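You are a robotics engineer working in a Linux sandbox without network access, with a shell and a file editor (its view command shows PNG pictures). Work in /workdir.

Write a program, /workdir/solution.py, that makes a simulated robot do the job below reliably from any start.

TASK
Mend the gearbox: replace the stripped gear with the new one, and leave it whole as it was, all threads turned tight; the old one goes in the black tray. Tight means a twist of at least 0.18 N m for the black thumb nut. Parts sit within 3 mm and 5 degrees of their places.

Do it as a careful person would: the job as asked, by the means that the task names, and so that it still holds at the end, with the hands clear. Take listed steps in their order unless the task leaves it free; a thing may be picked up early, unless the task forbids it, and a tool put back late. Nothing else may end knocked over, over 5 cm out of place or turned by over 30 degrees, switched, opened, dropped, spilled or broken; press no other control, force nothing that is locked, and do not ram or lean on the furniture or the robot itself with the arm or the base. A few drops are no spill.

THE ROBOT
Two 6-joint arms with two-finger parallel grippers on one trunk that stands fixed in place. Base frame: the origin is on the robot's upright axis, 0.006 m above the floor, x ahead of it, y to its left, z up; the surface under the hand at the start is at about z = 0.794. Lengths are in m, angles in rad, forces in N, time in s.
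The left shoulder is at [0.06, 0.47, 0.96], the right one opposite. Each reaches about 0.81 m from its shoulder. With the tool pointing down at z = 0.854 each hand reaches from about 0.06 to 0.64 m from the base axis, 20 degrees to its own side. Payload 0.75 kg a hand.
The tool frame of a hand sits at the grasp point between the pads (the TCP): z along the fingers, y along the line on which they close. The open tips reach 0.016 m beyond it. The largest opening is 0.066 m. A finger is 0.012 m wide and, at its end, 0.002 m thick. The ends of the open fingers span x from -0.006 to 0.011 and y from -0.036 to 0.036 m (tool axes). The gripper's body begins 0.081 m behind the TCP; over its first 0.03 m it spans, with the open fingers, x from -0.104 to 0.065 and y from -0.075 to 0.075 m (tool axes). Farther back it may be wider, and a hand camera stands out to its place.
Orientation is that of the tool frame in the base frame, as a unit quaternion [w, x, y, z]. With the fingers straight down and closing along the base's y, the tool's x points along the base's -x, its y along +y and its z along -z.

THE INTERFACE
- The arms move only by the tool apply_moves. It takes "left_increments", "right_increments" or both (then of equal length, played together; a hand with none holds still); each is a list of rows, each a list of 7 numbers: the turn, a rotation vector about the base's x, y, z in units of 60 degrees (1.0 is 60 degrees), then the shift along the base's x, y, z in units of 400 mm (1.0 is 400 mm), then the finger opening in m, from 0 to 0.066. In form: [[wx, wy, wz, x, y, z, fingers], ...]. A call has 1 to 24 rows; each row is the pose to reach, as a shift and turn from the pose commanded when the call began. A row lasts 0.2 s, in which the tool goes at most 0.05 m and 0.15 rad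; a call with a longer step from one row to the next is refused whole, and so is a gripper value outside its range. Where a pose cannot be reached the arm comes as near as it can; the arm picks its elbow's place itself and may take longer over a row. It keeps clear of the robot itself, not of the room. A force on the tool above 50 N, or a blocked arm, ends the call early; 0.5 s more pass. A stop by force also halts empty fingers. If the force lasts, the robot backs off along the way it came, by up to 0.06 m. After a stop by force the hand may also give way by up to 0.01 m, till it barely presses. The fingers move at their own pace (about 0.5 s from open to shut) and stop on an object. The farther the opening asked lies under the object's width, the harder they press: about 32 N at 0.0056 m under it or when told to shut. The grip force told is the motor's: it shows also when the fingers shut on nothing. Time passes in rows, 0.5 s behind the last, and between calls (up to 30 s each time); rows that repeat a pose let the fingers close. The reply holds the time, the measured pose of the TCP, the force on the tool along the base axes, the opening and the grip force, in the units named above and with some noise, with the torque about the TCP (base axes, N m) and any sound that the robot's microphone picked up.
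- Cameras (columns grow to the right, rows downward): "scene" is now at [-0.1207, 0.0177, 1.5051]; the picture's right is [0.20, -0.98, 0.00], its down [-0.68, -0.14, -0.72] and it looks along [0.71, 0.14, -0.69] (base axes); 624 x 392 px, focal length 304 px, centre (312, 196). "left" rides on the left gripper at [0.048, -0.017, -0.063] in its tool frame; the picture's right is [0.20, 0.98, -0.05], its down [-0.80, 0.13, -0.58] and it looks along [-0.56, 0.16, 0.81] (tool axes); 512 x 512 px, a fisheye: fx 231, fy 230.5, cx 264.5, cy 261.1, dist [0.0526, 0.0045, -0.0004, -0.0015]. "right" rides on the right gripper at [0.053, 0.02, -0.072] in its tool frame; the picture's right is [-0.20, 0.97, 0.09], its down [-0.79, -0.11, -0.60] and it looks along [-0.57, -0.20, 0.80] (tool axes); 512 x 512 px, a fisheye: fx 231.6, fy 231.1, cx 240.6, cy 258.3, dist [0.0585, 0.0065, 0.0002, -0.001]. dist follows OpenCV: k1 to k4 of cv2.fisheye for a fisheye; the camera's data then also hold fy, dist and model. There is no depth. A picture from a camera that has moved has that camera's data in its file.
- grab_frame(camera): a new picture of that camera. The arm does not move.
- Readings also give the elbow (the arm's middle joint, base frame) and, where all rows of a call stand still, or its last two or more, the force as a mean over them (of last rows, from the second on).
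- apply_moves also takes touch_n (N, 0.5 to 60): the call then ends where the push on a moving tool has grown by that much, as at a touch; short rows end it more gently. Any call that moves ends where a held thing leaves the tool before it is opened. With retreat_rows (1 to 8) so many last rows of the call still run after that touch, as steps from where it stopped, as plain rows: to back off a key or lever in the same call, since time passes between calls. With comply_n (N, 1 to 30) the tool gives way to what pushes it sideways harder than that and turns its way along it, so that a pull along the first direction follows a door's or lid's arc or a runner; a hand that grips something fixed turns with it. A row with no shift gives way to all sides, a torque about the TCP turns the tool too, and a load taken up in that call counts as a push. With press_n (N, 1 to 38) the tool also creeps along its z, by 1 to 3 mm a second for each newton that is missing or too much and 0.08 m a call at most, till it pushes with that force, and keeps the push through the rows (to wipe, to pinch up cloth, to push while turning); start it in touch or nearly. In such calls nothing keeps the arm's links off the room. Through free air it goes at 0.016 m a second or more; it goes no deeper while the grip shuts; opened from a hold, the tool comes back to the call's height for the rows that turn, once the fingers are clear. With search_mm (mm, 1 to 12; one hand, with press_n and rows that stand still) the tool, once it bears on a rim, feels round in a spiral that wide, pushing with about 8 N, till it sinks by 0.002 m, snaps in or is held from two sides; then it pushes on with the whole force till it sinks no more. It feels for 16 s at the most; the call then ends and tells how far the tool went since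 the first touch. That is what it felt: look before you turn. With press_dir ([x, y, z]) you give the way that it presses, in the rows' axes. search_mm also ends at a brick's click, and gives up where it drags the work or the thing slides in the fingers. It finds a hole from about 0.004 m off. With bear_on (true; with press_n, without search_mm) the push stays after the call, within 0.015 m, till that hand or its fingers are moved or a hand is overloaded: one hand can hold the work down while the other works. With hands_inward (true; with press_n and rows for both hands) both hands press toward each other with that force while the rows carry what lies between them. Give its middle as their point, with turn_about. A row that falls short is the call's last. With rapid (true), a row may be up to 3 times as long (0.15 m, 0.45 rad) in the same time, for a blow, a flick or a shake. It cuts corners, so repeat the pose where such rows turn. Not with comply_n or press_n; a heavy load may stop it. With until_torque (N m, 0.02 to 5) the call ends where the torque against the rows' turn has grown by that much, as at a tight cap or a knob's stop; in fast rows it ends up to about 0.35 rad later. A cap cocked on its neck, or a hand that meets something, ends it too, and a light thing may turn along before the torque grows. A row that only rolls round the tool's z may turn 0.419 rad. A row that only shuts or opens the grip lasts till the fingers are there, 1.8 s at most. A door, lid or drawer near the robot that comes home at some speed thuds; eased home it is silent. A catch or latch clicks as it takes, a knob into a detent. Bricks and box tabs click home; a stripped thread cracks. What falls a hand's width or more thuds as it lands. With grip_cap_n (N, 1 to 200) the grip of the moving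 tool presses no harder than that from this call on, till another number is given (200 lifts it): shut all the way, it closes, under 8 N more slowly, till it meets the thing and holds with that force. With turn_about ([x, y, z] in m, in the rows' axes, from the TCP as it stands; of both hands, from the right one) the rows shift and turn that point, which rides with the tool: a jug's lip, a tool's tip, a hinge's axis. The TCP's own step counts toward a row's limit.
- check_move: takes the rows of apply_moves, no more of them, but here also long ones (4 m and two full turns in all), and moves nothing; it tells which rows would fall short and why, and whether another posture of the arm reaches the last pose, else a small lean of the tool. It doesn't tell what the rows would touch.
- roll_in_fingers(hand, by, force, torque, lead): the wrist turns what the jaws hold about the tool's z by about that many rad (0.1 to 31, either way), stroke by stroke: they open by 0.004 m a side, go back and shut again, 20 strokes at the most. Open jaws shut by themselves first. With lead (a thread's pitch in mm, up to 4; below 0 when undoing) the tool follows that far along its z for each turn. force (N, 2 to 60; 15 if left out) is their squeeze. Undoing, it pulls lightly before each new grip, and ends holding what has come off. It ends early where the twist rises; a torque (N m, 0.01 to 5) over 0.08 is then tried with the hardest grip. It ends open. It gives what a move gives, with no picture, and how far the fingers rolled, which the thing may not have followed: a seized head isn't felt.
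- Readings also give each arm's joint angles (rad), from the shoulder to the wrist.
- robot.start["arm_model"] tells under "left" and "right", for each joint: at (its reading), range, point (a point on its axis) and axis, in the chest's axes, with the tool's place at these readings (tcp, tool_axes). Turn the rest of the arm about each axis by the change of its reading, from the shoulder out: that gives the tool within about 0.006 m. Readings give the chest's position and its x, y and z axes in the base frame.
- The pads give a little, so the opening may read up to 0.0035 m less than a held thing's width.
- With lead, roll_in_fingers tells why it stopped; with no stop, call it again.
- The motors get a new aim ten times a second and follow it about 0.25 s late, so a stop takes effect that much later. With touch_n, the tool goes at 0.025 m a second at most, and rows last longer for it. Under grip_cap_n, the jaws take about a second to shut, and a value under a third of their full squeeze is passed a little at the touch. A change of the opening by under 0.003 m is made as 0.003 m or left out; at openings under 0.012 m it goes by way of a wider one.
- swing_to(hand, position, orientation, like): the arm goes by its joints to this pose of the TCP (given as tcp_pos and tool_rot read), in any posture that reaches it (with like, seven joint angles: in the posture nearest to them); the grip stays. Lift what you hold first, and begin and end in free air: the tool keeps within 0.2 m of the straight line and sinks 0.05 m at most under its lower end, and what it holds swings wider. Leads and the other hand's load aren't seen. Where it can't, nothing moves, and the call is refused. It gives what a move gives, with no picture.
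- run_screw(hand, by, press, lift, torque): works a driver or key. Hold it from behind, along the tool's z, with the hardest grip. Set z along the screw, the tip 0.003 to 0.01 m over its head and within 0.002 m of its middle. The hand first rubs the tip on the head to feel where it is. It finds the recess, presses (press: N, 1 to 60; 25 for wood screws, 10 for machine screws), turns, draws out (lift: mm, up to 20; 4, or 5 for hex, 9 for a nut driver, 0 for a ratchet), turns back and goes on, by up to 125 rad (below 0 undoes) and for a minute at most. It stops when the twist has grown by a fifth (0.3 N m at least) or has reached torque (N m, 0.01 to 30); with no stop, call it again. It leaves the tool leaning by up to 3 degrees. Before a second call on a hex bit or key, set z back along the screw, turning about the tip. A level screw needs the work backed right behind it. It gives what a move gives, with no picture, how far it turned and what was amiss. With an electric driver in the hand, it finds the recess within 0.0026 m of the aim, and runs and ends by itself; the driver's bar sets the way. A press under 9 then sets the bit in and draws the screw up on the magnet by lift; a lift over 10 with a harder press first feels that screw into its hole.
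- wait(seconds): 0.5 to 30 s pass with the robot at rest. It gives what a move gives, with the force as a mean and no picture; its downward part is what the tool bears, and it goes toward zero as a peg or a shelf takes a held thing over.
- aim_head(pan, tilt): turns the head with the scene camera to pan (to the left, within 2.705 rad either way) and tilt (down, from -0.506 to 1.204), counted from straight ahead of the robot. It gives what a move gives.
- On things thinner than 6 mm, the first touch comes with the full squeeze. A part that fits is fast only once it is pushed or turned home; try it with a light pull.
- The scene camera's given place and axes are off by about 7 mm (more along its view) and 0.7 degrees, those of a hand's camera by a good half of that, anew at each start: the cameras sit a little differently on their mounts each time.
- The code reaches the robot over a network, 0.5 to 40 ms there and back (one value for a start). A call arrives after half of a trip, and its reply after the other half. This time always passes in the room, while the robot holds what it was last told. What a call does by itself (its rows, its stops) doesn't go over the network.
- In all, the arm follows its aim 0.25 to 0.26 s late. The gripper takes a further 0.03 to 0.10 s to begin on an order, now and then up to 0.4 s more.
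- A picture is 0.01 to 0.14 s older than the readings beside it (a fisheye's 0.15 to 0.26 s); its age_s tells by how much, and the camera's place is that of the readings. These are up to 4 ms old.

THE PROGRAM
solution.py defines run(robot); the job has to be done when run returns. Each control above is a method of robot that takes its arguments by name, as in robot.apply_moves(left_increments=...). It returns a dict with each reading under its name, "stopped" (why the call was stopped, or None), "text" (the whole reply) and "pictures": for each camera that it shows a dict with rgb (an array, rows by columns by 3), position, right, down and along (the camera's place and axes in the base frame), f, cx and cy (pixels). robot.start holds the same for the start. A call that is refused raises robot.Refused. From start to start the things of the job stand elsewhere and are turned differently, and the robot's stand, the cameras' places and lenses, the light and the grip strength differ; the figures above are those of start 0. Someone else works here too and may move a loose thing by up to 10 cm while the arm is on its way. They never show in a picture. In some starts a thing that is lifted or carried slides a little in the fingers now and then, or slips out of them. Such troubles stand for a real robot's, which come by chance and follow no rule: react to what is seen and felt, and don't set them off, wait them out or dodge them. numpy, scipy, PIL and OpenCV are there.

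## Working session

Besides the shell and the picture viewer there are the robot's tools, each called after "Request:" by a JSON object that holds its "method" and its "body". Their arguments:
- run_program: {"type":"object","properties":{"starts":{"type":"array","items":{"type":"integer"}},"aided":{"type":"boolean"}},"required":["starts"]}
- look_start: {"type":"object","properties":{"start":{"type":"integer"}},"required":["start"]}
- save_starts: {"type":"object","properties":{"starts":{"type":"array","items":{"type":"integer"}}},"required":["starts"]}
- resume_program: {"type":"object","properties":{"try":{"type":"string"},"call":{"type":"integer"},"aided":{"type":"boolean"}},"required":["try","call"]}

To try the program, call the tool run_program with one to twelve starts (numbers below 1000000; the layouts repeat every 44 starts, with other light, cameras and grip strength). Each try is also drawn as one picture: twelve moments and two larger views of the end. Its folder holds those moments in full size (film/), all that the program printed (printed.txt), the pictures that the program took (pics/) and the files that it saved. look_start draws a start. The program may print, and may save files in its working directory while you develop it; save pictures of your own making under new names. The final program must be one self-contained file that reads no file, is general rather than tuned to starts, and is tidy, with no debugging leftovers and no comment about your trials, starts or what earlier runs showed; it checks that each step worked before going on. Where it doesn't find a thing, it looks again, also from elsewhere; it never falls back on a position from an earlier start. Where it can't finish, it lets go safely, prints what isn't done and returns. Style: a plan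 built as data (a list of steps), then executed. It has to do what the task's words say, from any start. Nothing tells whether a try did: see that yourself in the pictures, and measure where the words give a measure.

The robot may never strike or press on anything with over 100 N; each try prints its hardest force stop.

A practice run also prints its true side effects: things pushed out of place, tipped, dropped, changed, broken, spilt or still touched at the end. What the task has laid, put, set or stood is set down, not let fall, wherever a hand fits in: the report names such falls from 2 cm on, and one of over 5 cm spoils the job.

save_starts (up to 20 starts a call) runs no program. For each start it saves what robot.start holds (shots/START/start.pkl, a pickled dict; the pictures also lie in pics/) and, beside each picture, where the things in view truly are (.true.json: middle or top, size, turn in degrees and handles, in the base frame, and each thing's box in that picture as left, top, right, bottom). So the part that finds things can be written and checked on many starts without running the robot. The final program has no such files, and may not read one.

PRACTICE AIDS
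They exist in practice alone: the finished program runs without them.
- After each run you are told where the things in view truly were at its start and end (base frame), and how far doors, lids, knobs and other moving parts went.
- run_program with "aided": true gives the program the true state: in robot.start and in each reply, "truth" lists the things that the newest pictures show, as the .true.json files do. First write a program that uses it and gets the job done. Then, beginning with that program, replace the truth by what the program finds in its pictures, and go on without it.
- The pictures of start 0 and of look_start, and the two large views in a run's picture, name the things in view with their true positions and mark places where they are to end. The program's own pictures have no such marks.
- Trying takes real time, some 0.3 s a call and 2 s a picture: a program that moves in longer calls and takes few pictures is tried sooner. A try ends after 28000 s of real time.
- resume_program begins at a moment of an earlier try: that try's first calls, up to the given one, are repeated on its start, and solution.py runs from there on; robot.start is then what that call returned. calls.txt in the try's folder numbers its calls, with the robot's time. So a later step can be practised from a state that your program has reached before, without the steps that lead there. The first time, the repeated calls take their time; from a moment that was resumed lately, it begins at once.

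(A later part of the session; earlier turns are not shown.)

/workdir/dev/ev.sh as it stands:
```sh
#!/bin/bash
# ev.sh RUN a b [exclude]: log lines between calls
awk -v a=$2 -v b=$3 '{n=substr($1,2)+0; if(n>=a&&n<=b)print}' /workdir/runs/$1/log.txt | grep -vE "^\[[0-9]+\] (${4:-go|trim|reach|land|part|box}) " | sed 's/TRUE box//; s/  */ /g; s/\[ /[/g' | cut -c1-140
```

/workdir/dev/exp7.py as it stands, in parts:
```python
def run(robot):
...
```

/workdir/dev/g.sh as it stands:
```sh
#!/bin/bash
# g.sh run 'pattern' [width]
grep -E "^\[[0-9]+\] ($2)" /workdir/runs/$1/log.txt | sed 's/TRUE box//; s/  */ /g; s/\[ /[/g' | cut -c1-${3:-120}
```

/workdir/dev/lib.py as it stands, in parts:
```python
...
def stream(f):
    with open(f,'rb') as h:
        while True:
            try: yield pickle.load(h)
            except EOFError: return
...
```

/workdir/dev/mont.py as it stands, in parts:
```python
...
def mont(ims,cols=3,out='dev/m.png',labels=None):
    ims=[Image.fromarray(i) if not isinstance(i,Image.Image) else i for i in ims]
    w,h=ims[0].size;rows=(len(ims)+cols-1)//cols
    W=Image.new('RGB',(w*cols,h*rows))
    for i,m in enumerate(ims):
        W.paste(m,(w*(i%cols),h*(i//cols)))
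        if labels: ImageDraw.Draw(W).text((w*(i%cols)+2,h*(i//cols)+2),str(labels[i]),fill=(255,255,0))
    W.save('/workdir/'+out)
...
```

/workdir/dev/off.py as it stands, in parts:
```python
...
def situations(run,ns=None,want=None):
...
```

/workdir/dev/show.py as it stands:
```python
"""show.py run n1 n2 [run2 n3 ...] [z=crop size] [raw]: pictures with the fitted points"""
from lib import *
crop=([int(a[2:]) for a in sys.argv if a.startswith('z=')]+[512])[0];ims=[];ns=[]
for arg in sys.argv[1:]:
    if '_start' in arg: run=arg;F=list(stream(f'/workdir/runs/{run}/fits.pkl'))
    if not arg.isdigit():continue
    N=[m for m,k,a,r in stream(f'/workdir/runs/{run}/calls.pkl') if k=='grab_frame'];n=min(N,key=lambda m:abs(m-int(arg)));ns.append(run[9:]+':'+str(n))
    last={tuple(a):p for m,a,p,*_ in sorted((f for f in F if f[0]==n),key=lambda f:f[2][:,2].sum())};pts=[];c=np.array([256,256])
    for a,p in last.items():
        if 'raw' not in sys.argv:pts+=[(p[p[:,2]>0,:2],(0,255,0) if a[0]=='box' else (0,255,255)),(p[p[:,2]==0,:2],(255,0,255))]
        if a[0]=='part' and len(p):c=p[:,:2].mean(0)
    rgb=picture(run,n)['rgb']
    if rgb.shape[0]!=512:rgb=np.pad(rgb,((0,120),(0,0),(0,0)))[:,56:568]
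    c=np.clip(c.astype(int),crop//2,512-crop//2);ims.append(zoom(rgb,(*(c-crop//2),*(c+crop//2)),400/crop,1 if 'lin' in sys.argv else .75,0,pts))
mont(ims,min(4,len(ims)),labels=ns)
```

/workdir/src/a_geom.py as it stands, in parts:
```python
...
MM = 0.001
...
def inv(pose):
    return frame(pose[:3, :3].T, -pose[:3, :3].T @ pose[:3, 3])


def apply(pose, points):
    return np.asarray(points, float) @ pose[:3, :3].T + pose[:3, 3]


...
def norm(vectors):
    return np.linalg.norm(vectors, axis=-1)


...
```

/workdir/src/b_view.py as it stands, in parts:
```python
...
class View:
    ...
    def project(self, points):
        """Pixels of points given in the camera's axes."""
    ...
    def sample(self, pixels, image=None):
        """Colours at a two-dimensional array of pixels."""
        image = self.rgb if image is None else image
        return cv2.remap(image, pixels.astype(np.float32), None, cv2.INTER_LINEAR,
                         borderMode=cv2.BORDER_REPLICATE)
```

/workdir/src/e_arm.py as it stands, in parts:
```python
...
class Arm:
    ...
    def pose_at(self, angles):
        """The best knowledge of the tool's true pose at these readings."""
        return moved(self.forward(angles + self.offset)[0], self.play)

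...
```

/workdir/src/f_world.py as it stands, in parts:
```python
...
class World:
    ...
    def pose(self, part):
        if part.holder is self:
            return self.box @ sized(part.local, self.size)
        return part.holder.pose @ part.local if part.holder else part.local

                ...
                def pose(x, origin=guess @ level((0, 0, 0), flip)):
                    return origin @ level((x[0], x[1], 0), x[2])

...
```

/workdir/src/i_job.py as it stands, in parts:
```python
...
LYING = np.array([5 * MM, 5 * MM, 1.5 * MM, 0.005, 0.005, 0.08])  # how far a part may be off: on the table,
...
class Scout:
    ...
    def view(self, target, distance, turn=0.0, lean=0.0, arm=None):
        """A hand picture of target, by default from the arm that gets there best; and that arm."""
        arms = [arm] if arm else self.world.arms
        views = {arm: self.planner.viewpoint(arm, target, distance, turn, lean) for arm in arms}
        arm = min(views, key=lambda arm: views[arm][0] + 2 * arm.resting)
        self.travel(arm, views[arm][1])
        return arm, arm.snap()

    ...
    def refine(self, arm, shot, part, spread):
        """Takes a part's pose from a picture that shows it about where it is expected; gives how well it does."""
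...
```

View /workdir/dev/m.png

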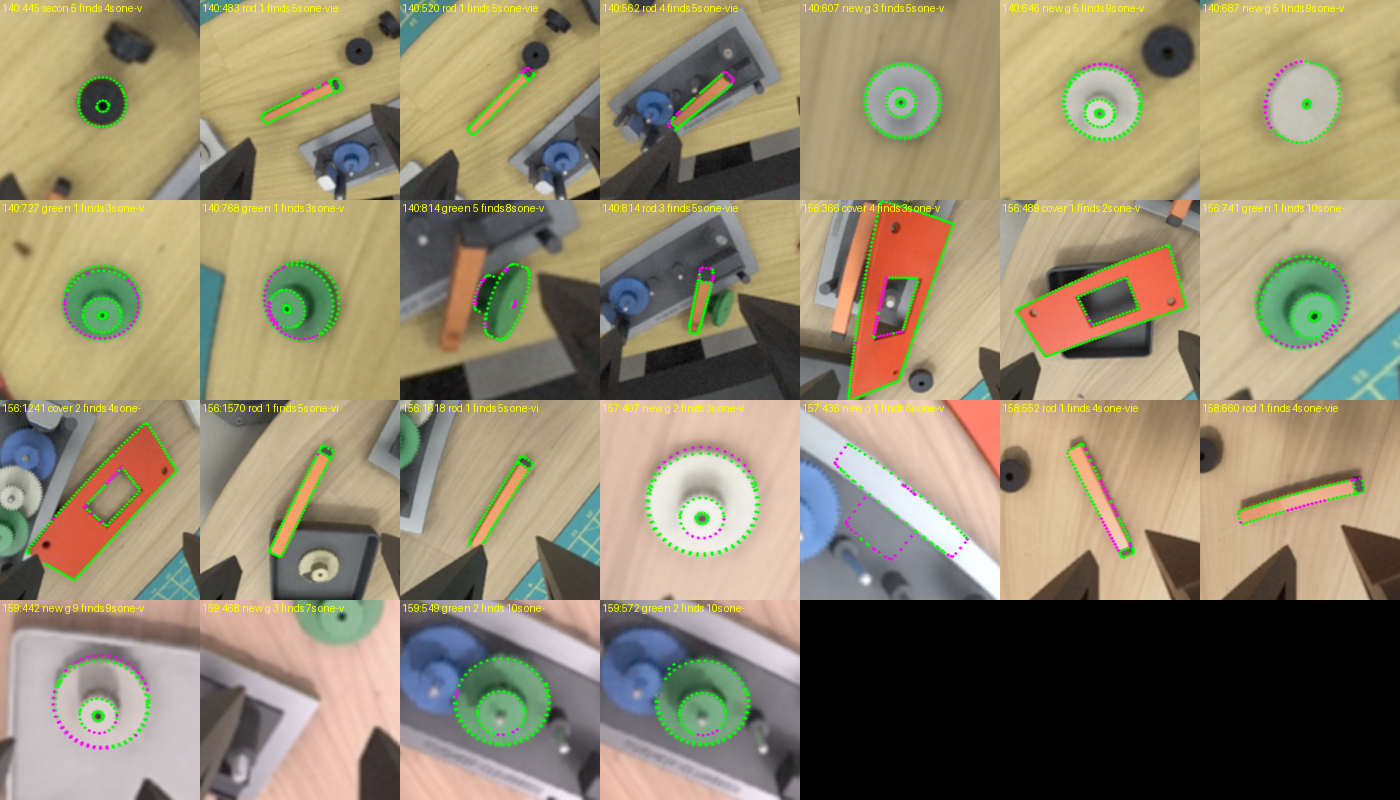

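```bash
cd /workdir/dev; cat > e_rip.py <<'E'
from off import *
from multiprocessing import Pool
def strip(w,arm,shot,line):
    x=np.arange(-43,-13,.4);eye=inv(arm.pose_at(shot.angles)@arm.mount)
    P=np.array([np.column_stack([x,0*x+y,0*x+z]) for y,z in line])*MM*w.size
    return x,np.log(shot.view.sample(shot.view.project(apply(eye@w.rod.local,P)))+12.)
def rip(x,L):
    L=L[...,:2].mean(2);L=L-ndimage.gaussian_filter1d(L,5,axis=1)
    waves=np.exp(2j*np.pi*x/np.linspace(3.0,3.3,4)[:,None])*np.hanning(len(x))
    return abs(waves@L.T).max(0)/np.hanning(len(x)).sum()*2000
LINE=[(y,10) for y in np.arange(-14,14.1,1)]
def one(run):
    out=[];k=0
    for n,job,arm,shot,T,st in situations(run,want=lambda j,a,s:a and j.world.rod.holder is None and ('rolled' in s or run[2]=='9' and 'grasp' in s and norm((j.world.rod.local-a.pose)[:3,3])<.05)):
        w=job.world;lib.note=lambda *a,**k:0;k+=1
        if k>14:break
        s=job.refine(arm,shot,w.rod,LYING);x,L=strip(w,arm,shot,LINE);r=rip(x,L);e=apply(inv(w.rod.local),(arm.pose@arm.mount)[:3,3])*1000
        out.append((f"{run[9:]}:{n} {'R' if 'rolled' in st else 'g'} eye {e.round().astype(int)} "+' '.join(f'{v:2.0f}' if v<99 else '99' for v in r[::2]),cv2.resize(np.clip(np.exp(L)-12,0,255).astype('u1'),(200,160))))
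    return out
if __name__=='__main__':
    R=sum(Pool(2).map(one,sys.argv[1:] or ['029_start158','029_start156','029_start150','029_start151','029_start152'],1),[]);print('\n'.join(r[0] for r in R));mont([r[1] for r in R],8,labels=[r[0][:11] for r in R])
E
python3 e_rip.py
```

```text
158:537 g eye [-20  19 107]  2  1  2  1  5  2  2  1  3  1 14  5  6  3  4
158:542 g eye [ 7 46 99]  4  3  4  4  5  0  6  9 10 12 15 13  7  5  7
158:572 R eye [-38  46 142]  1  1  2  3  2  3  4  1  2  2  9  6  5  5  2
158:577 R eye [-60 -39 143]  3  2  3  5  4  2  4  3  1  1  3  4  3  2  5
158:586 g eye [-20  19 105]  2  2  4  4  8  6  1  4  3  5 33  5 12  7  4
158:625 R eye [ -9  39 143]  2  2  3  6  3  7  1  3  2  4 10  9  8  5  3
158:631 R eye [-55 -42 142]  6  6  7  7  6  6  7  7  4  6 10  6  5  4  5
158:641 g eye [-20  18 108]  3  3  8  7  7  5  5  6  3  6 11  5 10 12  5
158:680 R eye [ -9  40 141]  8  8  7  5  4  3  6  8  3  9 18 15  7  6  4
158:685 R eye [-64 -35 143]  6  9  6  7  4  4  3  3  3  8  5 15  4  3  2
158:697 g eye [-20  17 103] 10 12 10  8  7  3  4  4  4  8  8 12  5 21  3
158:832 R eye [ -5  42 138]  2  2  3  3  2  5  3  3  5  5  5  3 10  4  1
158:837 R eye [-62 -32 143]  3  3  2  3  2  3  5  5  4  6  9  2  2  2  2
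158:846 g eye [-20  19 105]  3  3  3  1  3  3  2  9  6  9  7 11 20  3  4
156:852 g eye [-23  14  93]  2  7  2  4  4  3  2  2  1  3 31 11  4  6  3
156:1592 g eye [-52   9  69] 46 49 57 65 68  3  1  3  1  3 20 41 20 11  5
156:1636 R eye [-25  49 109]  1  3  4  1  5  3  3  1  3  1  3  3  5  4  4
156:1642 R eye [-57 -23 115]  2  3  3  5 16  5  0  1  3  4  6  1  3  1  3
156:1653 g eye [ 64 -14 102]  2  1  1  3  6  1  1  2  1  3  1  1  1  1  2
156:1691 R eye [ 38  71 115]  4  2  1  2  2  3  2  1  1  1  2  3  5  7  7
156:1697 R eye [-14  -8 158]  2  3  4  5  6  1  0  1  1  1  6  3  4  6  6
150:521 g eye [ 90 -13 100]  1  1  1  2  2  1  1  1  1 21  2  1  1  0  1
151:508 g eye [-28  12  97]  6  7  5  2 13  4  6  3  3  4 15  6  6  3  6
152:508 g eye [ 62 -13 102]  0  1  1  1  3  2  1  1  0  1  1  1  0  1  1
152:516 g eye [ 62 -11  99]  1  2  2  2  4  1  1  1  0  6  7  1  2  2  1
152:522 g eye [ 65 -12  95]  2  1  1  2  3  2  0  0  1  1  1  2  1  2  1
152:558 R eye [ -9  27 115]  0  2  2  2  4  1  1  2  2  3 30  4  2  3  1
152:563 R eye [-40 -29 115]  2  3  1  3  5  1  2  2  1  1  5  3  3  1  1
152:579 g eye [ 69 -10  95]  1  1  1  1  6  1  1  1  1  6  4  2  1  2  2
```

View /workdir/dev/m.png

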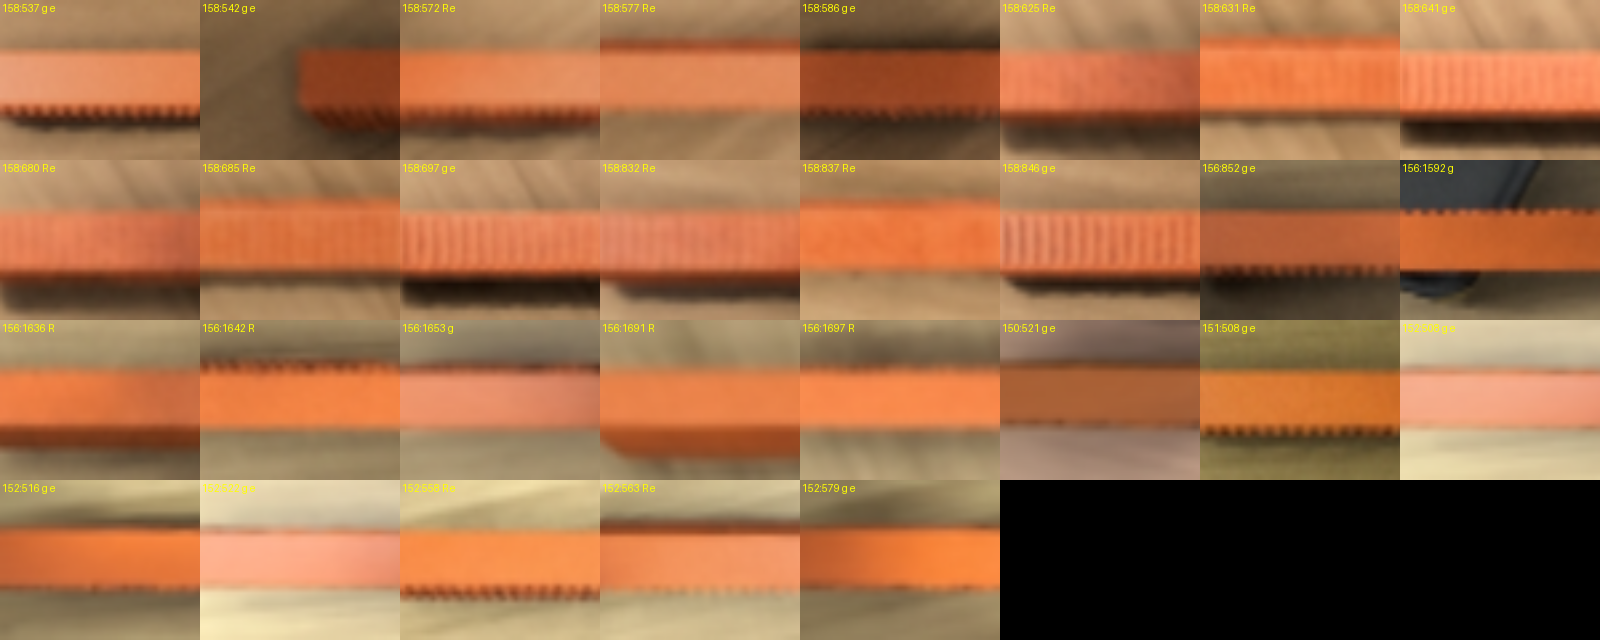

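```bash
cd /workdir/dev; sed -i 's/np.linspace(3.0,3.3,4)/np.linspace(2.2,2.7,8)/' e_rip.py; python3 e_rip.py
```

```text
158:537 g eye [-20  19 107]  2  4  2  2  4  1  2  1  1  3 99  7  6  4  2
158:542 g eye [ 7 46 99]  1  4  6  2  5  2  5  7  6 10 33 13  8  6  4
158:572 R eye [-38  46 142]  1  2  2  2  2  1  2  2  2  4 48 10  6  2  1
158:577 R eye [-60 -39 143]  2  2  1  6  3  3  3  2  2  2  8  3  4  2  3
158:586 g eye [-20  19 105]  5  6  2  4  7  5  5  5  3  4 78  8  5  7  5
158:625 R eye [ -9  39 143]  2  1  2  5  4  7  8  9  9 10 12  8  6  6  3
158:631 R eye [-55 -42 142]  4  6  4  2  9  5 10  9 11  9  7  4  4  2  3
158:641 g eye [-20  18 108]  4  6  7 10  6  8 21 22 26 17  4 12 13  7  5
158:680 R eye [ -9  40 141]  5  4  4  3  1  5 10  9 10 11 12  9  5  4  4
158:685 R eye [-64 -35 143]  5  5  4  4  4  9 10 11 13  8  4  5  4  5  3
158:697 g eye [-20  17 103]  8 10  6  9  8 11 27 29 36 31 10 13 10 17  5
158:832 R eye [ -5  42 138]  1  2  2  2  2  6 13 14 16 16  6  3  6  3  2
158:837 R eye [-62 -32 143]  1  3  1  3  3  3  4  4  3  4  4  1  2  2  2
158:846 g eye [-20  19 105]  2  2  2  2  6 28 55 61 62 51  4 18 23  3  3
156:852 g eye [-23  14  93]  3  4  2  4  3  3  3  2  2  3 99  7 12  5  5
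156:1592 g eye [-52   9  69] 31 42 49 63 68  6  2  3  1  1 27 41  9 10  4
156:1636 R eye [-25  49 109]  1  2  2  1  3  2  2  2  2  2  8  5  6  4  3
156:1642 R eye [-57 -23 115]  2  2  3  6 63  6  1  1  3  3  4  1  3  1  2
156:1653 g eye [ 64 -14 102]  1  1  1  1 12  1  1  0  0  0  1  1  1  1  1
156:1691 R eye [ 38  71 115]  3  2  1  1  1  1  1  0  1  1  1  1  2  2  2
156:1697 R eye [-14  -8 158]  1  2  1  3 13  2  1  1  1  1  2  1  1  3  1
150:521 g eye [ 90 -13 100]  1  0  0  1  1  0  0  1  1  6  0  1  1  0  0
151:508 g eye [-28  12  97]  6  8  6  7  8  3  7  2  2  5 99  8  4  6  7
152:508 g eye [ 62 -13 102]  0  1  0  1  2  1  1  0  0  1  1  1  1  1  1
152:516 g eye [ 62 -11  99]  0  1  1  1  2  1  1  1  1  6 12  1  1  1  1
152:522 g eye [ 65 -12  95]  0  1  0  1  1  1  0  0  0  1  1  0  1  0  1
152:558 R eye [ -9  27 115]  0  1  1  2  2  1  2  1  1  5 97  3  4  3  1
152:563 R eye [-40 -29 115]  1  1  2  3  4  2  2  1  2  1 26  4  2  1  2
152:579 g eye [ 69 -10  95]  1  1  1  1  4  1  0  1  1  3  3  1  1  2  1
```

```bash
cd /workdir; grep -E "^\[(377|378|407)\] REPLY" runs/029_start156/log.txt | cut -c1-700; grep -E "^\[(600|601)\] REPLY" runs/029_start159/log.txt | cut -c1-700; dev/ev.sh 029_start156 428 484 'trim|part|box|merits' | cut -c1-110
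```

```text
[377] REPLY apply_moves None ['right hand out of reach, approached as far as the arm can: row 12 (row 12: joint 2 at its end (1 is at the shoulder); short by 0.002 m and 0.052 rad)']
[407] REPLY apply_moves None ['right hand out of reach, approached as far as the arm can: row 1 (row 1: joint 2 at its end (1 is at the shoulder); short by 0.003 m and 0.035 rad)']
[600] REPLY apply_moves None ['right hand out of reach, approached as far as the arm can: row 18 (row 18: joint 2, 5 at its end (1 is at the shoulder); short by 0.002 m and 0.052 rad)', 'the right wrist leant on something, up to 28 N']
[601] REPLY apply_moves None ['right hand out of reach, approached as far as the arm can: row 1 (row 1: joint 2, 5 at its end (1 is at the shoulder); short by 0.034 m and 0.087 rad)', 'the right wrist leant on something, up to 28 N']
[428] inspect cover 0.94 [433.4 -98.4 832.1] 40.73
[428] retrieve cover 0.0 right 37.16 [np.float64(0.89), np.float64(0.4)] [435.1 -352.8 801.7]
[429] go [0.9 -0.1 26.7 0.3 -6.5 -29. ] -1.01 0.12
[430] go [7.4 56.1 -97.2 6.5 37.9 35.4] -1.14 0.11
[432] look False
[433] go [2.7 52.9 -79.3 20.7 34.8 41.6] -1.16 -0.39
[433] reach [1. 1.6 3.3 -41.3 71.2 71.4] [2.5 22. -9. 4. 4. 4. ]
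[434] go [2. 52.7 -86.6 20.6 33.4 38.6] -1.16 0.76
[434] reach [2.5 2. 5. -35. 63. 71.7] [2. 22. -9. 4. 4. 4.]
[435] go [-1.3 46.8 -45.4 13.7 11.9 13.6] -1.13 -0.35
[435] reach [1.1 1.2 -3.3 -35. 67.3 73.4] [-1.3 22. -9. 4. 4. 4. ]
[437] go [-3.6 52.5 -96.2 11.4 39. 48.6] -1.17 0.46
[437] reach [3.3 1.7 7.4 -39.5 60.9 68.7] [-2.5 22. -9. 4. 4. 4. ]
[438] go [-2.5 51.5 -93.6 20.8 26.4 34.6] -1.15 -0.98
[438] reach [4.3 3.8 6.7 -25.4 50.1 69.9] [-2.5 22. -9. 4. 4. 4. ]
[439] go [-3. 78.9 -147.3 27.5 47.6 62.6] -1.18 0.36
[439] reach [6. 4.4 6.3 -32.3 54.4 65. ] [-2.5 22. -9. 4. 4. 4. ]
[440] go [-2.5 146.6 -258.2 55. 88.9 106.6] -1.23 0.13
[440] reach [8.7 8.7 1.8 -29.4 74.1 59.6] [-2.5 22. -9. 4. 4. 4. ]
[441] go [-1.2 279.6 -517.4 97.5 185.1 211.6] -1.33 0.5
[441] reach [24.9 22.4 2.4 -26.6 90.9 40.8] [-1.2 22. -9. 4. 4. 4. ]
[443] look False
[444] go [-1.9 21.8 59.1 14.5 -113.4 50.7] -1.01 -0.53
[444] reach [6.7 8.5 -18.1 -34.3 -3.7 -107.3] [-1.9 21.8 9. 4. -4. 4. ]
[445] go [2.3 -26. 105. -59.2 -60. -47.3] -0.91 -0.63
[445] reach [-4.1 -8.8 -11.6 -39.2 -46.9 7.2] [2.3 -22. 9. -4. -4. -4. ]
[446] go [3.3 -112.4 189.7 -60.2 -34.6 -106.3] -0.86 -0.59
[446] reach [-18. -15.9 -4.5 -22.2 -19.6 51.7] [2.5 -22. 9. -4. -4. -4. ]
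[447] go [2.4 -191.6 352.6 -48.8 -81.3 -165.3] -0.8 -0.11
[447] reach [-28.3 -18.7 -1.6 -7.9 -1.5 45.5] [2.4 -22. 9. -4. -4. -4. ]
[448] go [1.5 -233.8 442.7 -56.2 -113.7 -196.3] -0.77 1.22
[448] reach [-31.4 -20.3 -3.1 -11.3 1.2 38.4] [1.5 -22. 9. -4. -4. -4. ]
[449] go [2.2 -148.3 205.9 -42. -63.9 -81.3] -0.88 0.99
[449] reach [-13.9 -9. 11.3 -9.6 -34.5 13.9] [2.2 -22. 9. -4. -4. -4. ]
[450] go [4.2 -38.7 22.9 0.9 -9.7 -17.3] -0.95 0.11
[450] reach [-0.8 1.4 5.7 14.3 -11.2 3.6] [2.5 -22. 9. 0.9 -4. -4. ]
[451] go [1.5 -19.7 3.9 7.2 -6.7 -4.3] -0.96 -0.0836
[451] reach [1.5 0.7 0.2 4.3 -3.1 -3.8] [1.5 -19.7 3.9 4. -4. -4. ]
[453] look False
[454] go [2.9 31.1 -25.1 -3.6 9.1 8.3] -0.89 -0.6
[454] reach [1. 0.7 -0.7 -0.2 -0.6 1.2] [2.5 22. -9. -3.6 4. 4. ]
[456] look False
[457] go [10.4 -16.9 24.7 -5.4 -5.8 -3.6] -0.92 1.76
[457] reach [-6. 1.1 -6.2 -11. 16.4 6.9] [2.5 -16.9 9. -4. -4. -3.6]
[458] go [10.2 41.7 -7.8 -8.4 7.3 14.6] -0.94 9.54
[458] reach [-3.2 1.7 -6. -18.4 16.1 5.7] [10.2 41.7 -7.8 -8.4 7.3 14.6]
[459] blocked
[460] MISHAP the fingers do not hold the cover
[462] letgo cover 0.0 False [422.2 -103.3 831.8]
[468] go [-13.2 25. -32. 4.5 5.5 5.6] -0.87 -0.68
[469] go [1. -27.3 5.2 2.7 -0.6 -6.8] -0.76 -1.76
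[470] go [-0.2 -35.2 53.7 8.4 -34.1 0.4] 0.04 0.0303
[473] go [0.6 7.8 3. -20.5 -2.6 10.2] -2.17 -0.39
[477] go [2.8 10.9 5.6 10.6 -20.9 -0.1] 2.09 -1.35
[482] suggest gearbox 0 160 0.68 [383.2 -37.7] 0.68
[482] suggest gearbox 0 150 0.52 [376.3 -37.7] 0.52
[482] suggest gearbox 1 151 0.36 [370.6 31.2] 0.21
[482] suggest gearbox 1 169 0.31 [377.3 -1.1] 0.16
[482] suggest gearbox 2 146 0.39 [854.1 -253.4] -0.052
[482] suggest gearbox 2 141 0.41 [891.4 -255.6] -0.0311
[482] suggest gearbox 3 144 0.51 [764.5 103.4] 0.11
[482] suggest gearbox 3 135 0.47 [773.4 107.1] 0.0727
[482] suggest gearbox 4 127 0.37 [812.1 78.2] -0.12
[482] suggest gearbox 4 150 0.38 [788.3 75.5] -0.11
[482] suggest gearbox 5 145 0.32 [821.1 -177.8] -0.18
[482] suggest gearbox 5 128 0.48 [875.1 -180.8] -0.0211
[483] REPLY apply_moves None ['heard: thud']
[484] go [14. 9.6 2.5 -0.6 8.9 8. ] 0.03 -0.85
```

```bash
cd /workdir; for r in 151 152 157; do dev/g.sh 029_start$r MISHAP; done; dev/ev.sh 029_start152 503 530 'part|box|merits|go' | cut -c1-100; n=$(dev/g.sh 029_start151 MISHAP | head -1 | tr -d '[]' | cut -d' ' -f1); dev/ev.sh 029_start151 $((n-32)) $((n+3)) 'part|box|merits|go' | cut -c1-100
```

```text
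[952] MISHAP the fingers do not hold the second nut
[527] MISHAP the fingers do not hold the rod
[395] MISHAP the new gear is not where it was
[1062] MISHAP the fingers do not hold the second nut
[1126] MISHAP the fingers do not hold the second nut
[503] look True
[504] reach [2.7 5.5 4.2 8.9 -7. 4.1] [1.4 22. -9. 4. 2.7 -4. ]
[505] reach [2.9 4.2 4. 10.6 -13.9 3.6] [2.5 18.4 -9. 0.3 0.3 -2.4]
[506] reach [-1.2 0.3 -2.3 -4.1 4.3 -0. ] [2.5 -16. -9. -3.9 -3.4 4. ]
[506] trim [-1.2 0.3 -0. ] [2.5 -16. -9. -3.9 -3.4 4. ]
[508] look True
[510] reach [0.7 -0.3 -3.5 -19.8 -8.8 -0.1] [2.5 -9.3 4.4 -4. 4. 4. ]
[511] reach [-0.8 1.9 0.5 -0.6 -4.4 -11.1] [2.5 22. -9. -4. 4. 4. ]
[511] trim [-0.8 1.9 -0.3] [2.5 22. -9. -4. 4. 4. ]
[512] trim [0.4 -3. -0.1] [-1.3 -0.7 -4.4 -3. 8.7 -2. ]
[513] trim [0.6 -1.8 -0. ] [-1.3 0.1 -2. -6.4 3.8 -9. ]
[514] trim [-0.5 -0.9 -0.3] [-1. -0.1 -1. 0.9 3.9 -8. ]
[516] look True
[518] reach [-0.6 -3.7 -1. 4.3 9.7 17.3] [-2.5 18.4 1.8 4. -4. -4. ]
[519] reach [-1.8 -4. -2.9 -7. 10.5 2.8] [-2.5 -20.8 9. 4. -1.8 -4. ]
[520] reach [-0.3 0.2 -1.2 -0.8 -0.4 -7.7] [-1. -4.3 9. 2.1 -0.4 4. ]
[520] trim [-0.3 0.2 -0.2] [-1. -4.3 9. 2.1 -0.4 4. ]
[522] look True
[524] reach [-1. -2.3 -7.9 -31.7 2.4 -6. ] [2.5 2.5 4.2 -4. 4. 4. ]
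[525] reach [-2. -1.7 -7.8 -13. 5.5 -4.6] [5.6 39.2 -3.2 -10.5 -5.1 16.5]
[526] blocked
[527] MISHAP the fingers do not hold the rod
[529] letgo rod 0.0 False [333.6 -186. 804.2]
[924] hold 0.0223 [-0. 0. 20.7] [1.1 24.9 -0. ] True
[925] reach [-2.9 1.1 1.2 22.2 1.5 0.8] [-1.7 1.4 9. 4. -4. -4. ]
[926] reach [-0.3 -0.5 5.3 14.5 -5.1 2.5] [-1.3 -22. 9. 4. -4. -4. ]
[927] reach [0.1 -0.2 5.5 12.3 -3.7 2.3] [-2.5 -22. 9. 4. -4. -4. ]
[928] reach [1.4 0.4 5.3 5. -5.7 -2.9] [-2.5 -22. 2.5 2.3 1.3 -1.9]
[929] blocked
[931] hold 0.0224 [-0. 0.1 20.7] [1.4 37.4 -0. ] True
[931] trim [0.1 -1.3 -0. ] [0.2 -3.3 14.1 -0.9 -7.3 -4. ]
[932] trim [-0.5 0.7 -0. ] [-0.8 -6.8 10.1 8.4 -7.2 -11. ]
[933] trim [-0.7 1.1 -0. ] [-1.1 -6.7 5. 8.5 -8.3 -5. ]
[934] trim [0.4 1.6 -0. ] [-0.6 -6.5 4.2 3.1 -10.3 -11. ]
[935] trim [-0.3 1.1 -0. ] [0.1 -7.3 2.2 1.4 -3.5 -7. ]
[936] trim [-0.7 0.3 -0. ] [0.3 -9.7 2.2 2. -1.8 -9. ]
[937] land -1.04 [3.1 28.4 2.1 -2.7 -3.4 -9. ] 7.11
[937] down 0 5.76 [-0.7 0.9 -5.8 8.9 2.1 -2.2]
[939] hold 0.0224 [-0.7 0.1 20.8] [2.1 59.2 -0. ] True
[939] seen 5.94 [1.1 0.3 -6. -3.9 19.2 -4. ]
[943] nut 4.69 0.74 [-0.5 0.2 18.9] 7.56 -0.0062
[947] reach [4.5 3.1 15.1 29.1 -26.8 9. ] [1.1 -22. 7.3 -4. -4. -4. ]
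[948] reach [1.4 -0.6 1.2 -1.7 -3.4 -0.3] [-2.5 -22. -4.6 -4. -0.8 -4. ]
[948] trim [1.4 -0.6 -0. ] [-2.5 -22. -4.6 -4. -0.8 -4. ]
[949] trim [-1.4 -0.7 -0. ] [-1.4 -0.5 -2. 4.3 7. -2. ]
[950] trim [-0.8 -0.5 -0. ] [-0.6 -0.4 -1. 2.1 4.5 -4. ]
[952] MISHAP the fingers do not hold the second nut
[954] letgo second nut 0.0006 True [370.2 -25.7 850.7]
```

```bash
cd /workdir; dev/ev.sh 029_start151 939 1010 'part|box|merits|trim' | cut -c1-100 | head -32;  dev/ev.sh 029_start157 1040 1064 'part|box|merits|trim' | cut -c1-100; cd dev; python3 show.py 029_start152 516 522 029_start151 939 943 029_start157 1048 1052 1112 1117 z=220
```

```text
[939] hold 0.0224 [-0.7 0.1 20.8] [2.1 59.2 -0. ] True
[939] seen 5.94 [1.1 0.3 -6. -3.9 19.2 -4. ]
[943] nut 4.69 0.74 [-0.5 0.2 18.9] 7.56 -0.0062
[947] go [1.1 -49. 7.3 -9.8 -14.5 -8.7] -2.86 0.59
[947] reach [4.5 3.1 15.1 29.1 -26.8 9. ] [1.1 -22. 7.3 -4. -4. -4. ]
[948] go [-3.8 -22.2 -4.6 -7.8 -0.8 -4.1] -2.87 -1.67
[948] reach [1.4 -0.6 1.2 -1.7 -3.4 -0.3] [-2.5 -22. -4.6 -4. -0.8 -4. ]
[952] MISHAP the fingers do not hold the second nut
[954] letgo second nut 0.0006 True [370.2 -25.7 850.7]
[957] go [-1.2 -28.3 4.9 0.7 2. -0.5] -2.87 -2.01
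[958] go [-1.4 -23.8 12.8 -0.9 -5.8 -2.6] -2.87 -1.58
[960] go [12.7 -2.5 -8.9 -18.5 28.3 11.9] 0.11 -0.0539
[962] on_seat second nut 1.0
[963] go [-7.6 3.7 -17.3 0.7 1.9 -4.1] 0.08 0.42
[964] go [-1.2 57. -26.3 2.4 7.8 -4.1] 0.08 0.73
[966] look True
[967] go [3.4 23.9 -10.1 1.7 12.2 -4. ] 0.08 1.28
[969] go [3.1 15.8 -21.9 -2.8 8.9 -0.7] 0.08 -0.14
[971] go [-6.9 -33.6 36.3 17.2 -36.7 -9.9] -2.88 1.51
[971] reach [-0.5 -0.3 -1.9 21.1 1.8 -2.5] [-2.5 -22. 9. 4. -4. -4. ]
[972] go [-4.6 -29. 5.5 5.3 -0.9 -11.9] -2.88 0.1
[972] reach [1.2 0.5 4.5 6.9 -2.8 5.4] [-2.5 -22. 5.5 4. -0.9 -4. ]
[973] go [-0.5 -24.1 -3.2 -2. 3.6 4.1] -2.89 -1.86
[973] reach [-0.7 -1.3 -0.6 -5.9 -3. -4.1] [-0.5 -22. -3.2 -2. 3.6 4. ]
[1006] nut 5.34 0.76 [-0.5 0.2 21.9] 11.29 -0.0082
[1010] go [3.2 -23. 15.6 -1.2 -11.7 5.6] -2.9 0.18
[1010] reach [-0.7 0. -1.3 2.5 -0.1 -5.2] [2.5 -22. 9. -1.2 -4. 4. ]
[1052] nut 0.42 0.97 [1.7 -0.3 20.8] 5.23 0.0012
[1056] go [4. 24.7 -13.3 -3.4 5.6 4.7] 2.89 -0.53
[1056] reach [-0.3 -1.1 -0.2 -0.4 0.4 -0.7] [2.5 22. -9. -3.4 4. 4. ]
[1060] go [-3.2 24.6 8.9 -3.3 4. -2.2] 2.9 2.29
[1060] reach [0.1 0.3 -1.4 1.7 2. -0.4] [-2.5 22. 8.9 -3.3 4. -2.2]
[1061] go [-1.4 24.2 5.6 -1.8 5. -1.3] 2.89 1.51
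[1061] reach [-0.2 -0.8 -0.3 -0.2 0.4 1.7] [-1.4 22. 5.6 -1.8 4. -1.3]
[1062] MISHAP the fingers do not hold the second nut
[1063] letgo second nut 0.0 True [406.9 59.5 858.4]
```

View /workdir/dev/m.png

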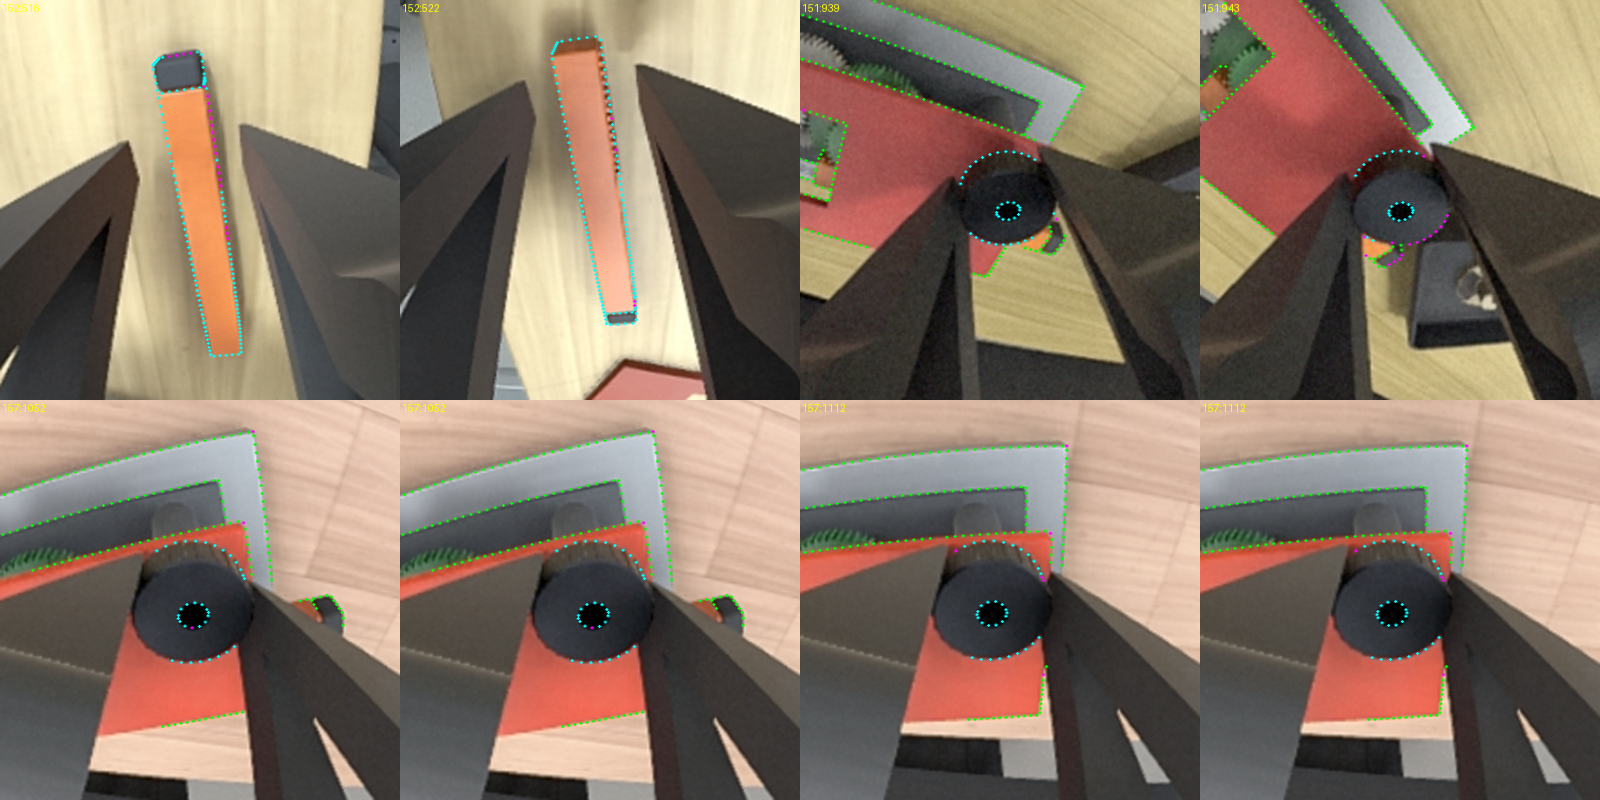

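```bash
cd /workdir/dev; cat > op.py <<'E'
from lib import *
run,side,a,b=sys.argv[1],sys.argv[2],int(sys.argv[3]),int(sys.argv[4])
for n,k,ar,r in stream(f'/workdir/runs/{run}/calls.pkl'):
    if a<=n<=b and k!='grab_frame':
        rows=ar.get(side+'_increments');print(n,k[:5],rows and (len(rows),round(rows[-1][6],4)),{x:y for x,y in ar.items() if 'incr' not in x},r['t'],r[side+'_opening'],r[side+'_grip_force'],r[side+'_tcp_pos'])
E
python3 op.py 029_start151 right 939 956; python3 op.py 029_start157 left 1050 1064; python3 op.py 029_start157 left 1116 1127
```

```text
940 apply (2, 0.0) {} 1112.9 0.0224 32.9 [0.3706, -0.018, 0.8678]
941 apply (15, 0.0) {} 1116.5 0.0226 32.8 [0.3702, -0.018, 0.8654]
942 wait None {'seconds': 0.5} 1117.5 0.0224 33.2 [0.3702, -0.018, 0.8654]
944 apply (2, 0.0) {} 1118.8 0.0224 33.1 [0.3702, -0.0179, 0.8654]
945 apply (4, 0.042) {'grip_cap_n': 60} 1120.1 0.0424 0.1 [0.3691, -0.0192, 0.8631]
946 apply (15, 0.042) {} 1123.7 0.0424 0.0 [0.3672, -0.0197, 0.8614]
947 apply (1, 0.042) {} 1124.4 0.0424 0.1 [0.3642, -0.0223, 0.8529]
948 apply (2, 0.042) {} 1125.3 0.0424 0.1 [0.3672, -0.0184, 0.867]
949 apply (4, 0.042) {} 1126.7 0.0424 0.1 [0.3699, -0.0181, 0.8671]
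950 apply (4, 0.042) {} 1128.0 0.0424 0.1 [0.3694, -0.0183, 0.8671]
951 apply (4, 0.0) {'grip_cap_n': 18} 1129.5 0.0083 0.0 [0.369, -0.0179, 0.8672]
952 wait None {'seconds': 0.5} 1130.5 0.0006 0.0 [0.3693, -0.0176, 0.8672]
953 wait None {'seconds': 0.5} 1131.6 0.0006 0.1 [0.3693, -0.0176, 0.8672]
954 wait None {'seconds': 0.5} 1132.6 0.0006 0.1 [0.3693, -0.0176, 0.8672]
955 apply (2, 0.0) {} 1133.5 0.0006 0.0 [0.3694, -0.0176, 0.8672]
956 apply (4, 0.038) {'grip_cap_n': 60} 1135.1 0.0376 0.0 [0.3691, -0.0174, 0.8672]
1050 apply (1, 0.0) {} 1258.0 0.0238 33.8 [0.4053, 0.0623, 0.8828]
1051 wait None {'seconds': 0.5} 1259.1 0.0238 33.2 [0.4053, 0.0623, 0.8827]
1053 apply (2, 0.0) {} 1260.3 0.0238 32.9 [0.4053, 0.0623, 0.8827]
1054 apply (4, 0.0434) {'grip_cap_n': 60} 1261.6 0.0428 0.0 [0.4048, 0.0619, 0.8827]
1055 apply (14, 0.0434) {} 1265.0 0.0426 0.0 [0.4059, 0.0675, 0.879]
1056 apply (1, 0.0434) {} 1265.7 0.0428 0.0 [0.407, 0.0637, 0.8836]
1057 apply (4, 0.0434) {} 1267.0 0.0426 0.0 [0.4079, 0.0603, 0.885]
1058 apply (4, 0.0434) {} 1268.3 0.0426 0.1 [0.4077, 0.0605, 0.8852]
1059 apply (4, 0.0434) {} 1269.7 0.0428 0.1 [0.4072, 0.0604, 0.8861]
1060 apply (1, 0.0434) {} 1270.4 0.0428 0.0 [0.4066, 0.0623, 0.8848]
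1061 apply (1, 0.0434) {} 1271.1 0.0428 0.0 [0.4069, 0.0634, 0.8837]
1062 apply (4, 0.0) {'grip_cap_n': 60} 1272.5 0.0 20.2 [0.4056, 0.0633, 0.8814]
1063 wait None {'seconds': 0.5} 1273.5 0.0 19.9 [0.4056, 0.0633, 0.8814]
1064 apply (2, 0.0) {} 1274.4 0.0 19.6 [0.4047, 0.062, 0.8815]
1116 apply (1, 0.0434) {} 1327.5 0.0434 0.1 [0.3808, 0.039, 0.8804]
1117 apply (1, 0.0434) {} 1328.2 0.0434 0.1 [0.38, 0.037, 0.8831]
1118 apply (4, 0.0434) {} 1329.5 0.0434 0.1 [0.3789, 0.0347, 0.884]
1119 apply (4, 0.0434) {} 1330.8 0.0431 0.1 [0.3794, 0.0327, 0.8847]
1120 apply (4, 0.0434) {} 1332.2 0.0431 0.0 [0.379, 0.0332, 0.885]
1121 apply (4, 0.0434) {} 1333.5 0.0434 0.1 [0.3783, 0.0321, 0.8867]
1122 apply (1, 0.0434) {} 1334.2 0.0434 0.0 [0.3776, 0.0384, 0.8828]
1123 apply (4, 0.0434) {} 1335.6 0.0431 0.0 [0.3788, 0.0371, 0.8811]
1124 apply (4, 0.0434) {} 1336.9 0.0431 0.0 [0.378, 0.0383, 0.8814]
1125 apply (4, 0.0434) {} 1338.2 0.0431 0.1 [0.3786, 0.0359, 0.8818]
1126 apply (4, 0.0) {'grip_cap_n': 60} 1339.5 0.0 22.4 [0.3738, 0.0328, 0.8819]
1127 wait None {'seconds': 0.5} 1340.5 0.0 22.8 [0.3738, 0.0328, 0.8819]
```

```bash
cd /workdir/dev; cat > e_roll.py <<'E'
from lib import *
np.set_printoptions(precision=1)
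for run in sorted(sum([glob.glob('/workdir/runs/'+p) for p in sys.argv[1:]],[])):
    last=None;D={'left':[],'right':[]};held={}
    for n,k,ar,r in stream(run+'/calls.pkl'):
        if k=='grab_frame':continue
        for side in D:
            rows=ar.get(side+'_increments')
            if rows and last and 10<len(rows)<17 and .035<rows[-1][6]<.05 and abs(r[side+'_joint angles'][6]-last[side+'_joint angles'][6])>4 and norm(np.array(rows[-1][3:5]))<.02 and side in held:
                D[side].append(np.r_[np.array(r[side+'_tcp_pos'])-held[side],last[side+'_tcp_pos'][2]-held[side][2]]*1000)
            if .02<r[side+'_opening']<.028:held[side]=np.array(r[side+'_tcp_pos'])
        last=r
    for side,d in D.items():
        if d:d=np.array(d);print(run[-3:],side[0],len(d),'z',np.percentile(d[:,2],[0,50,100]),'before',np.percentile(d[:,3],[0,50]),'xy',np.percentile(norm(d[:,:2]),[50,100]))
E
python3 e_roll.py '029_*' '025_*'
```

```text
141 l 21 z [-3.  -1.1  0.6] before [-0.4  0. ] xy [1.5 2.7]
142 r 17 z [-2.8 -0.4 27.9] before [-0.2  0. ] xy [2.  3.5]
143 l 20 z [-3.8 -1.4 21.3] before [-0.4  0. ] xy [1.5 2.8]
145 r 25 z [-4.4 -0.4 23.7] before [-1.4  0. ] xy [1.4 2.4]
146 l 11 z [-2.6 -1.3  1. ] before [-0.1  0. ] xy [2.2 2.6]
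146 r 11 z [-2.8 -0.8 10.9] before [-0.9  0. ] xy [1.3 2.7]
147 l 12 z [-3.1 -1.1  0.7] before [0. 0.] xy [1.4 4. ]
147 r 12 z [-3.3  0.5 17.5] before [-2.1 -0.2] xy [1.4 2.4]
148 l 21 z [-2.4 -1.1 16. ] before [-0.6  0. ] xy [1.1 3.2]
149 l 23 z [-2.5 -0.3 16. ] before [-0.7  0. ] xy [1.4 5.5]
150 l 14 z [-3.9 -0.2 10.4] before [-1.  0.] xy [1.7 2.9]
150 r 13 z [-2.1 -1.4 14.7] before [-2.2  0. ] xy [1.5 2.9]
151 l 13 z [-3.9 -0.2 14.4] before [-0.1  0. ] xy [1.3 3.7]
151 r 15 z [-4.   0.3 20.5] before [-4.  -0.6] xy [1.7 3.5]
152 l 11 z [-3.6 -1.1  6.6] before [-3.2  0. ] xy [1.7 5.4]
152 r 13 z [-5.1  0.1 15.2] before [-1.8  0. ] xy [1.4 2.9]
155 l 14 z [-3.3 -1.   1.4] before [-0.7  0. ] xy [1.2 2.9]
155 r 13 z [-5.3  0.4 19.6] before [-0.1  0. ] xy [1.4 3.2]
156 l 6 z [-1.   0.5  3.4] before [-2.2 -0.5] xy [2.5 3.3]
156 r 7 z [-4.3 -2.7  7.9] before [0.  0.4] xy [2.1 6.5]
157 l 21 z [-3.7 -1.2 19.4] before [-0.5  0. ] xy [1.8 5.2]
158 l 5 z [-4.  -2.2 14.9] before [-0.6  0. ] xy [3.4 3.8]
158 r 4 z [-3.3 -1.9 13. ] before [-0.1  0.5] xy [2.7 9.9]
159 l 11 z [-1.8 -0.3  1.3] before [-0.8  0. ] xy [0.9 2.4]
```

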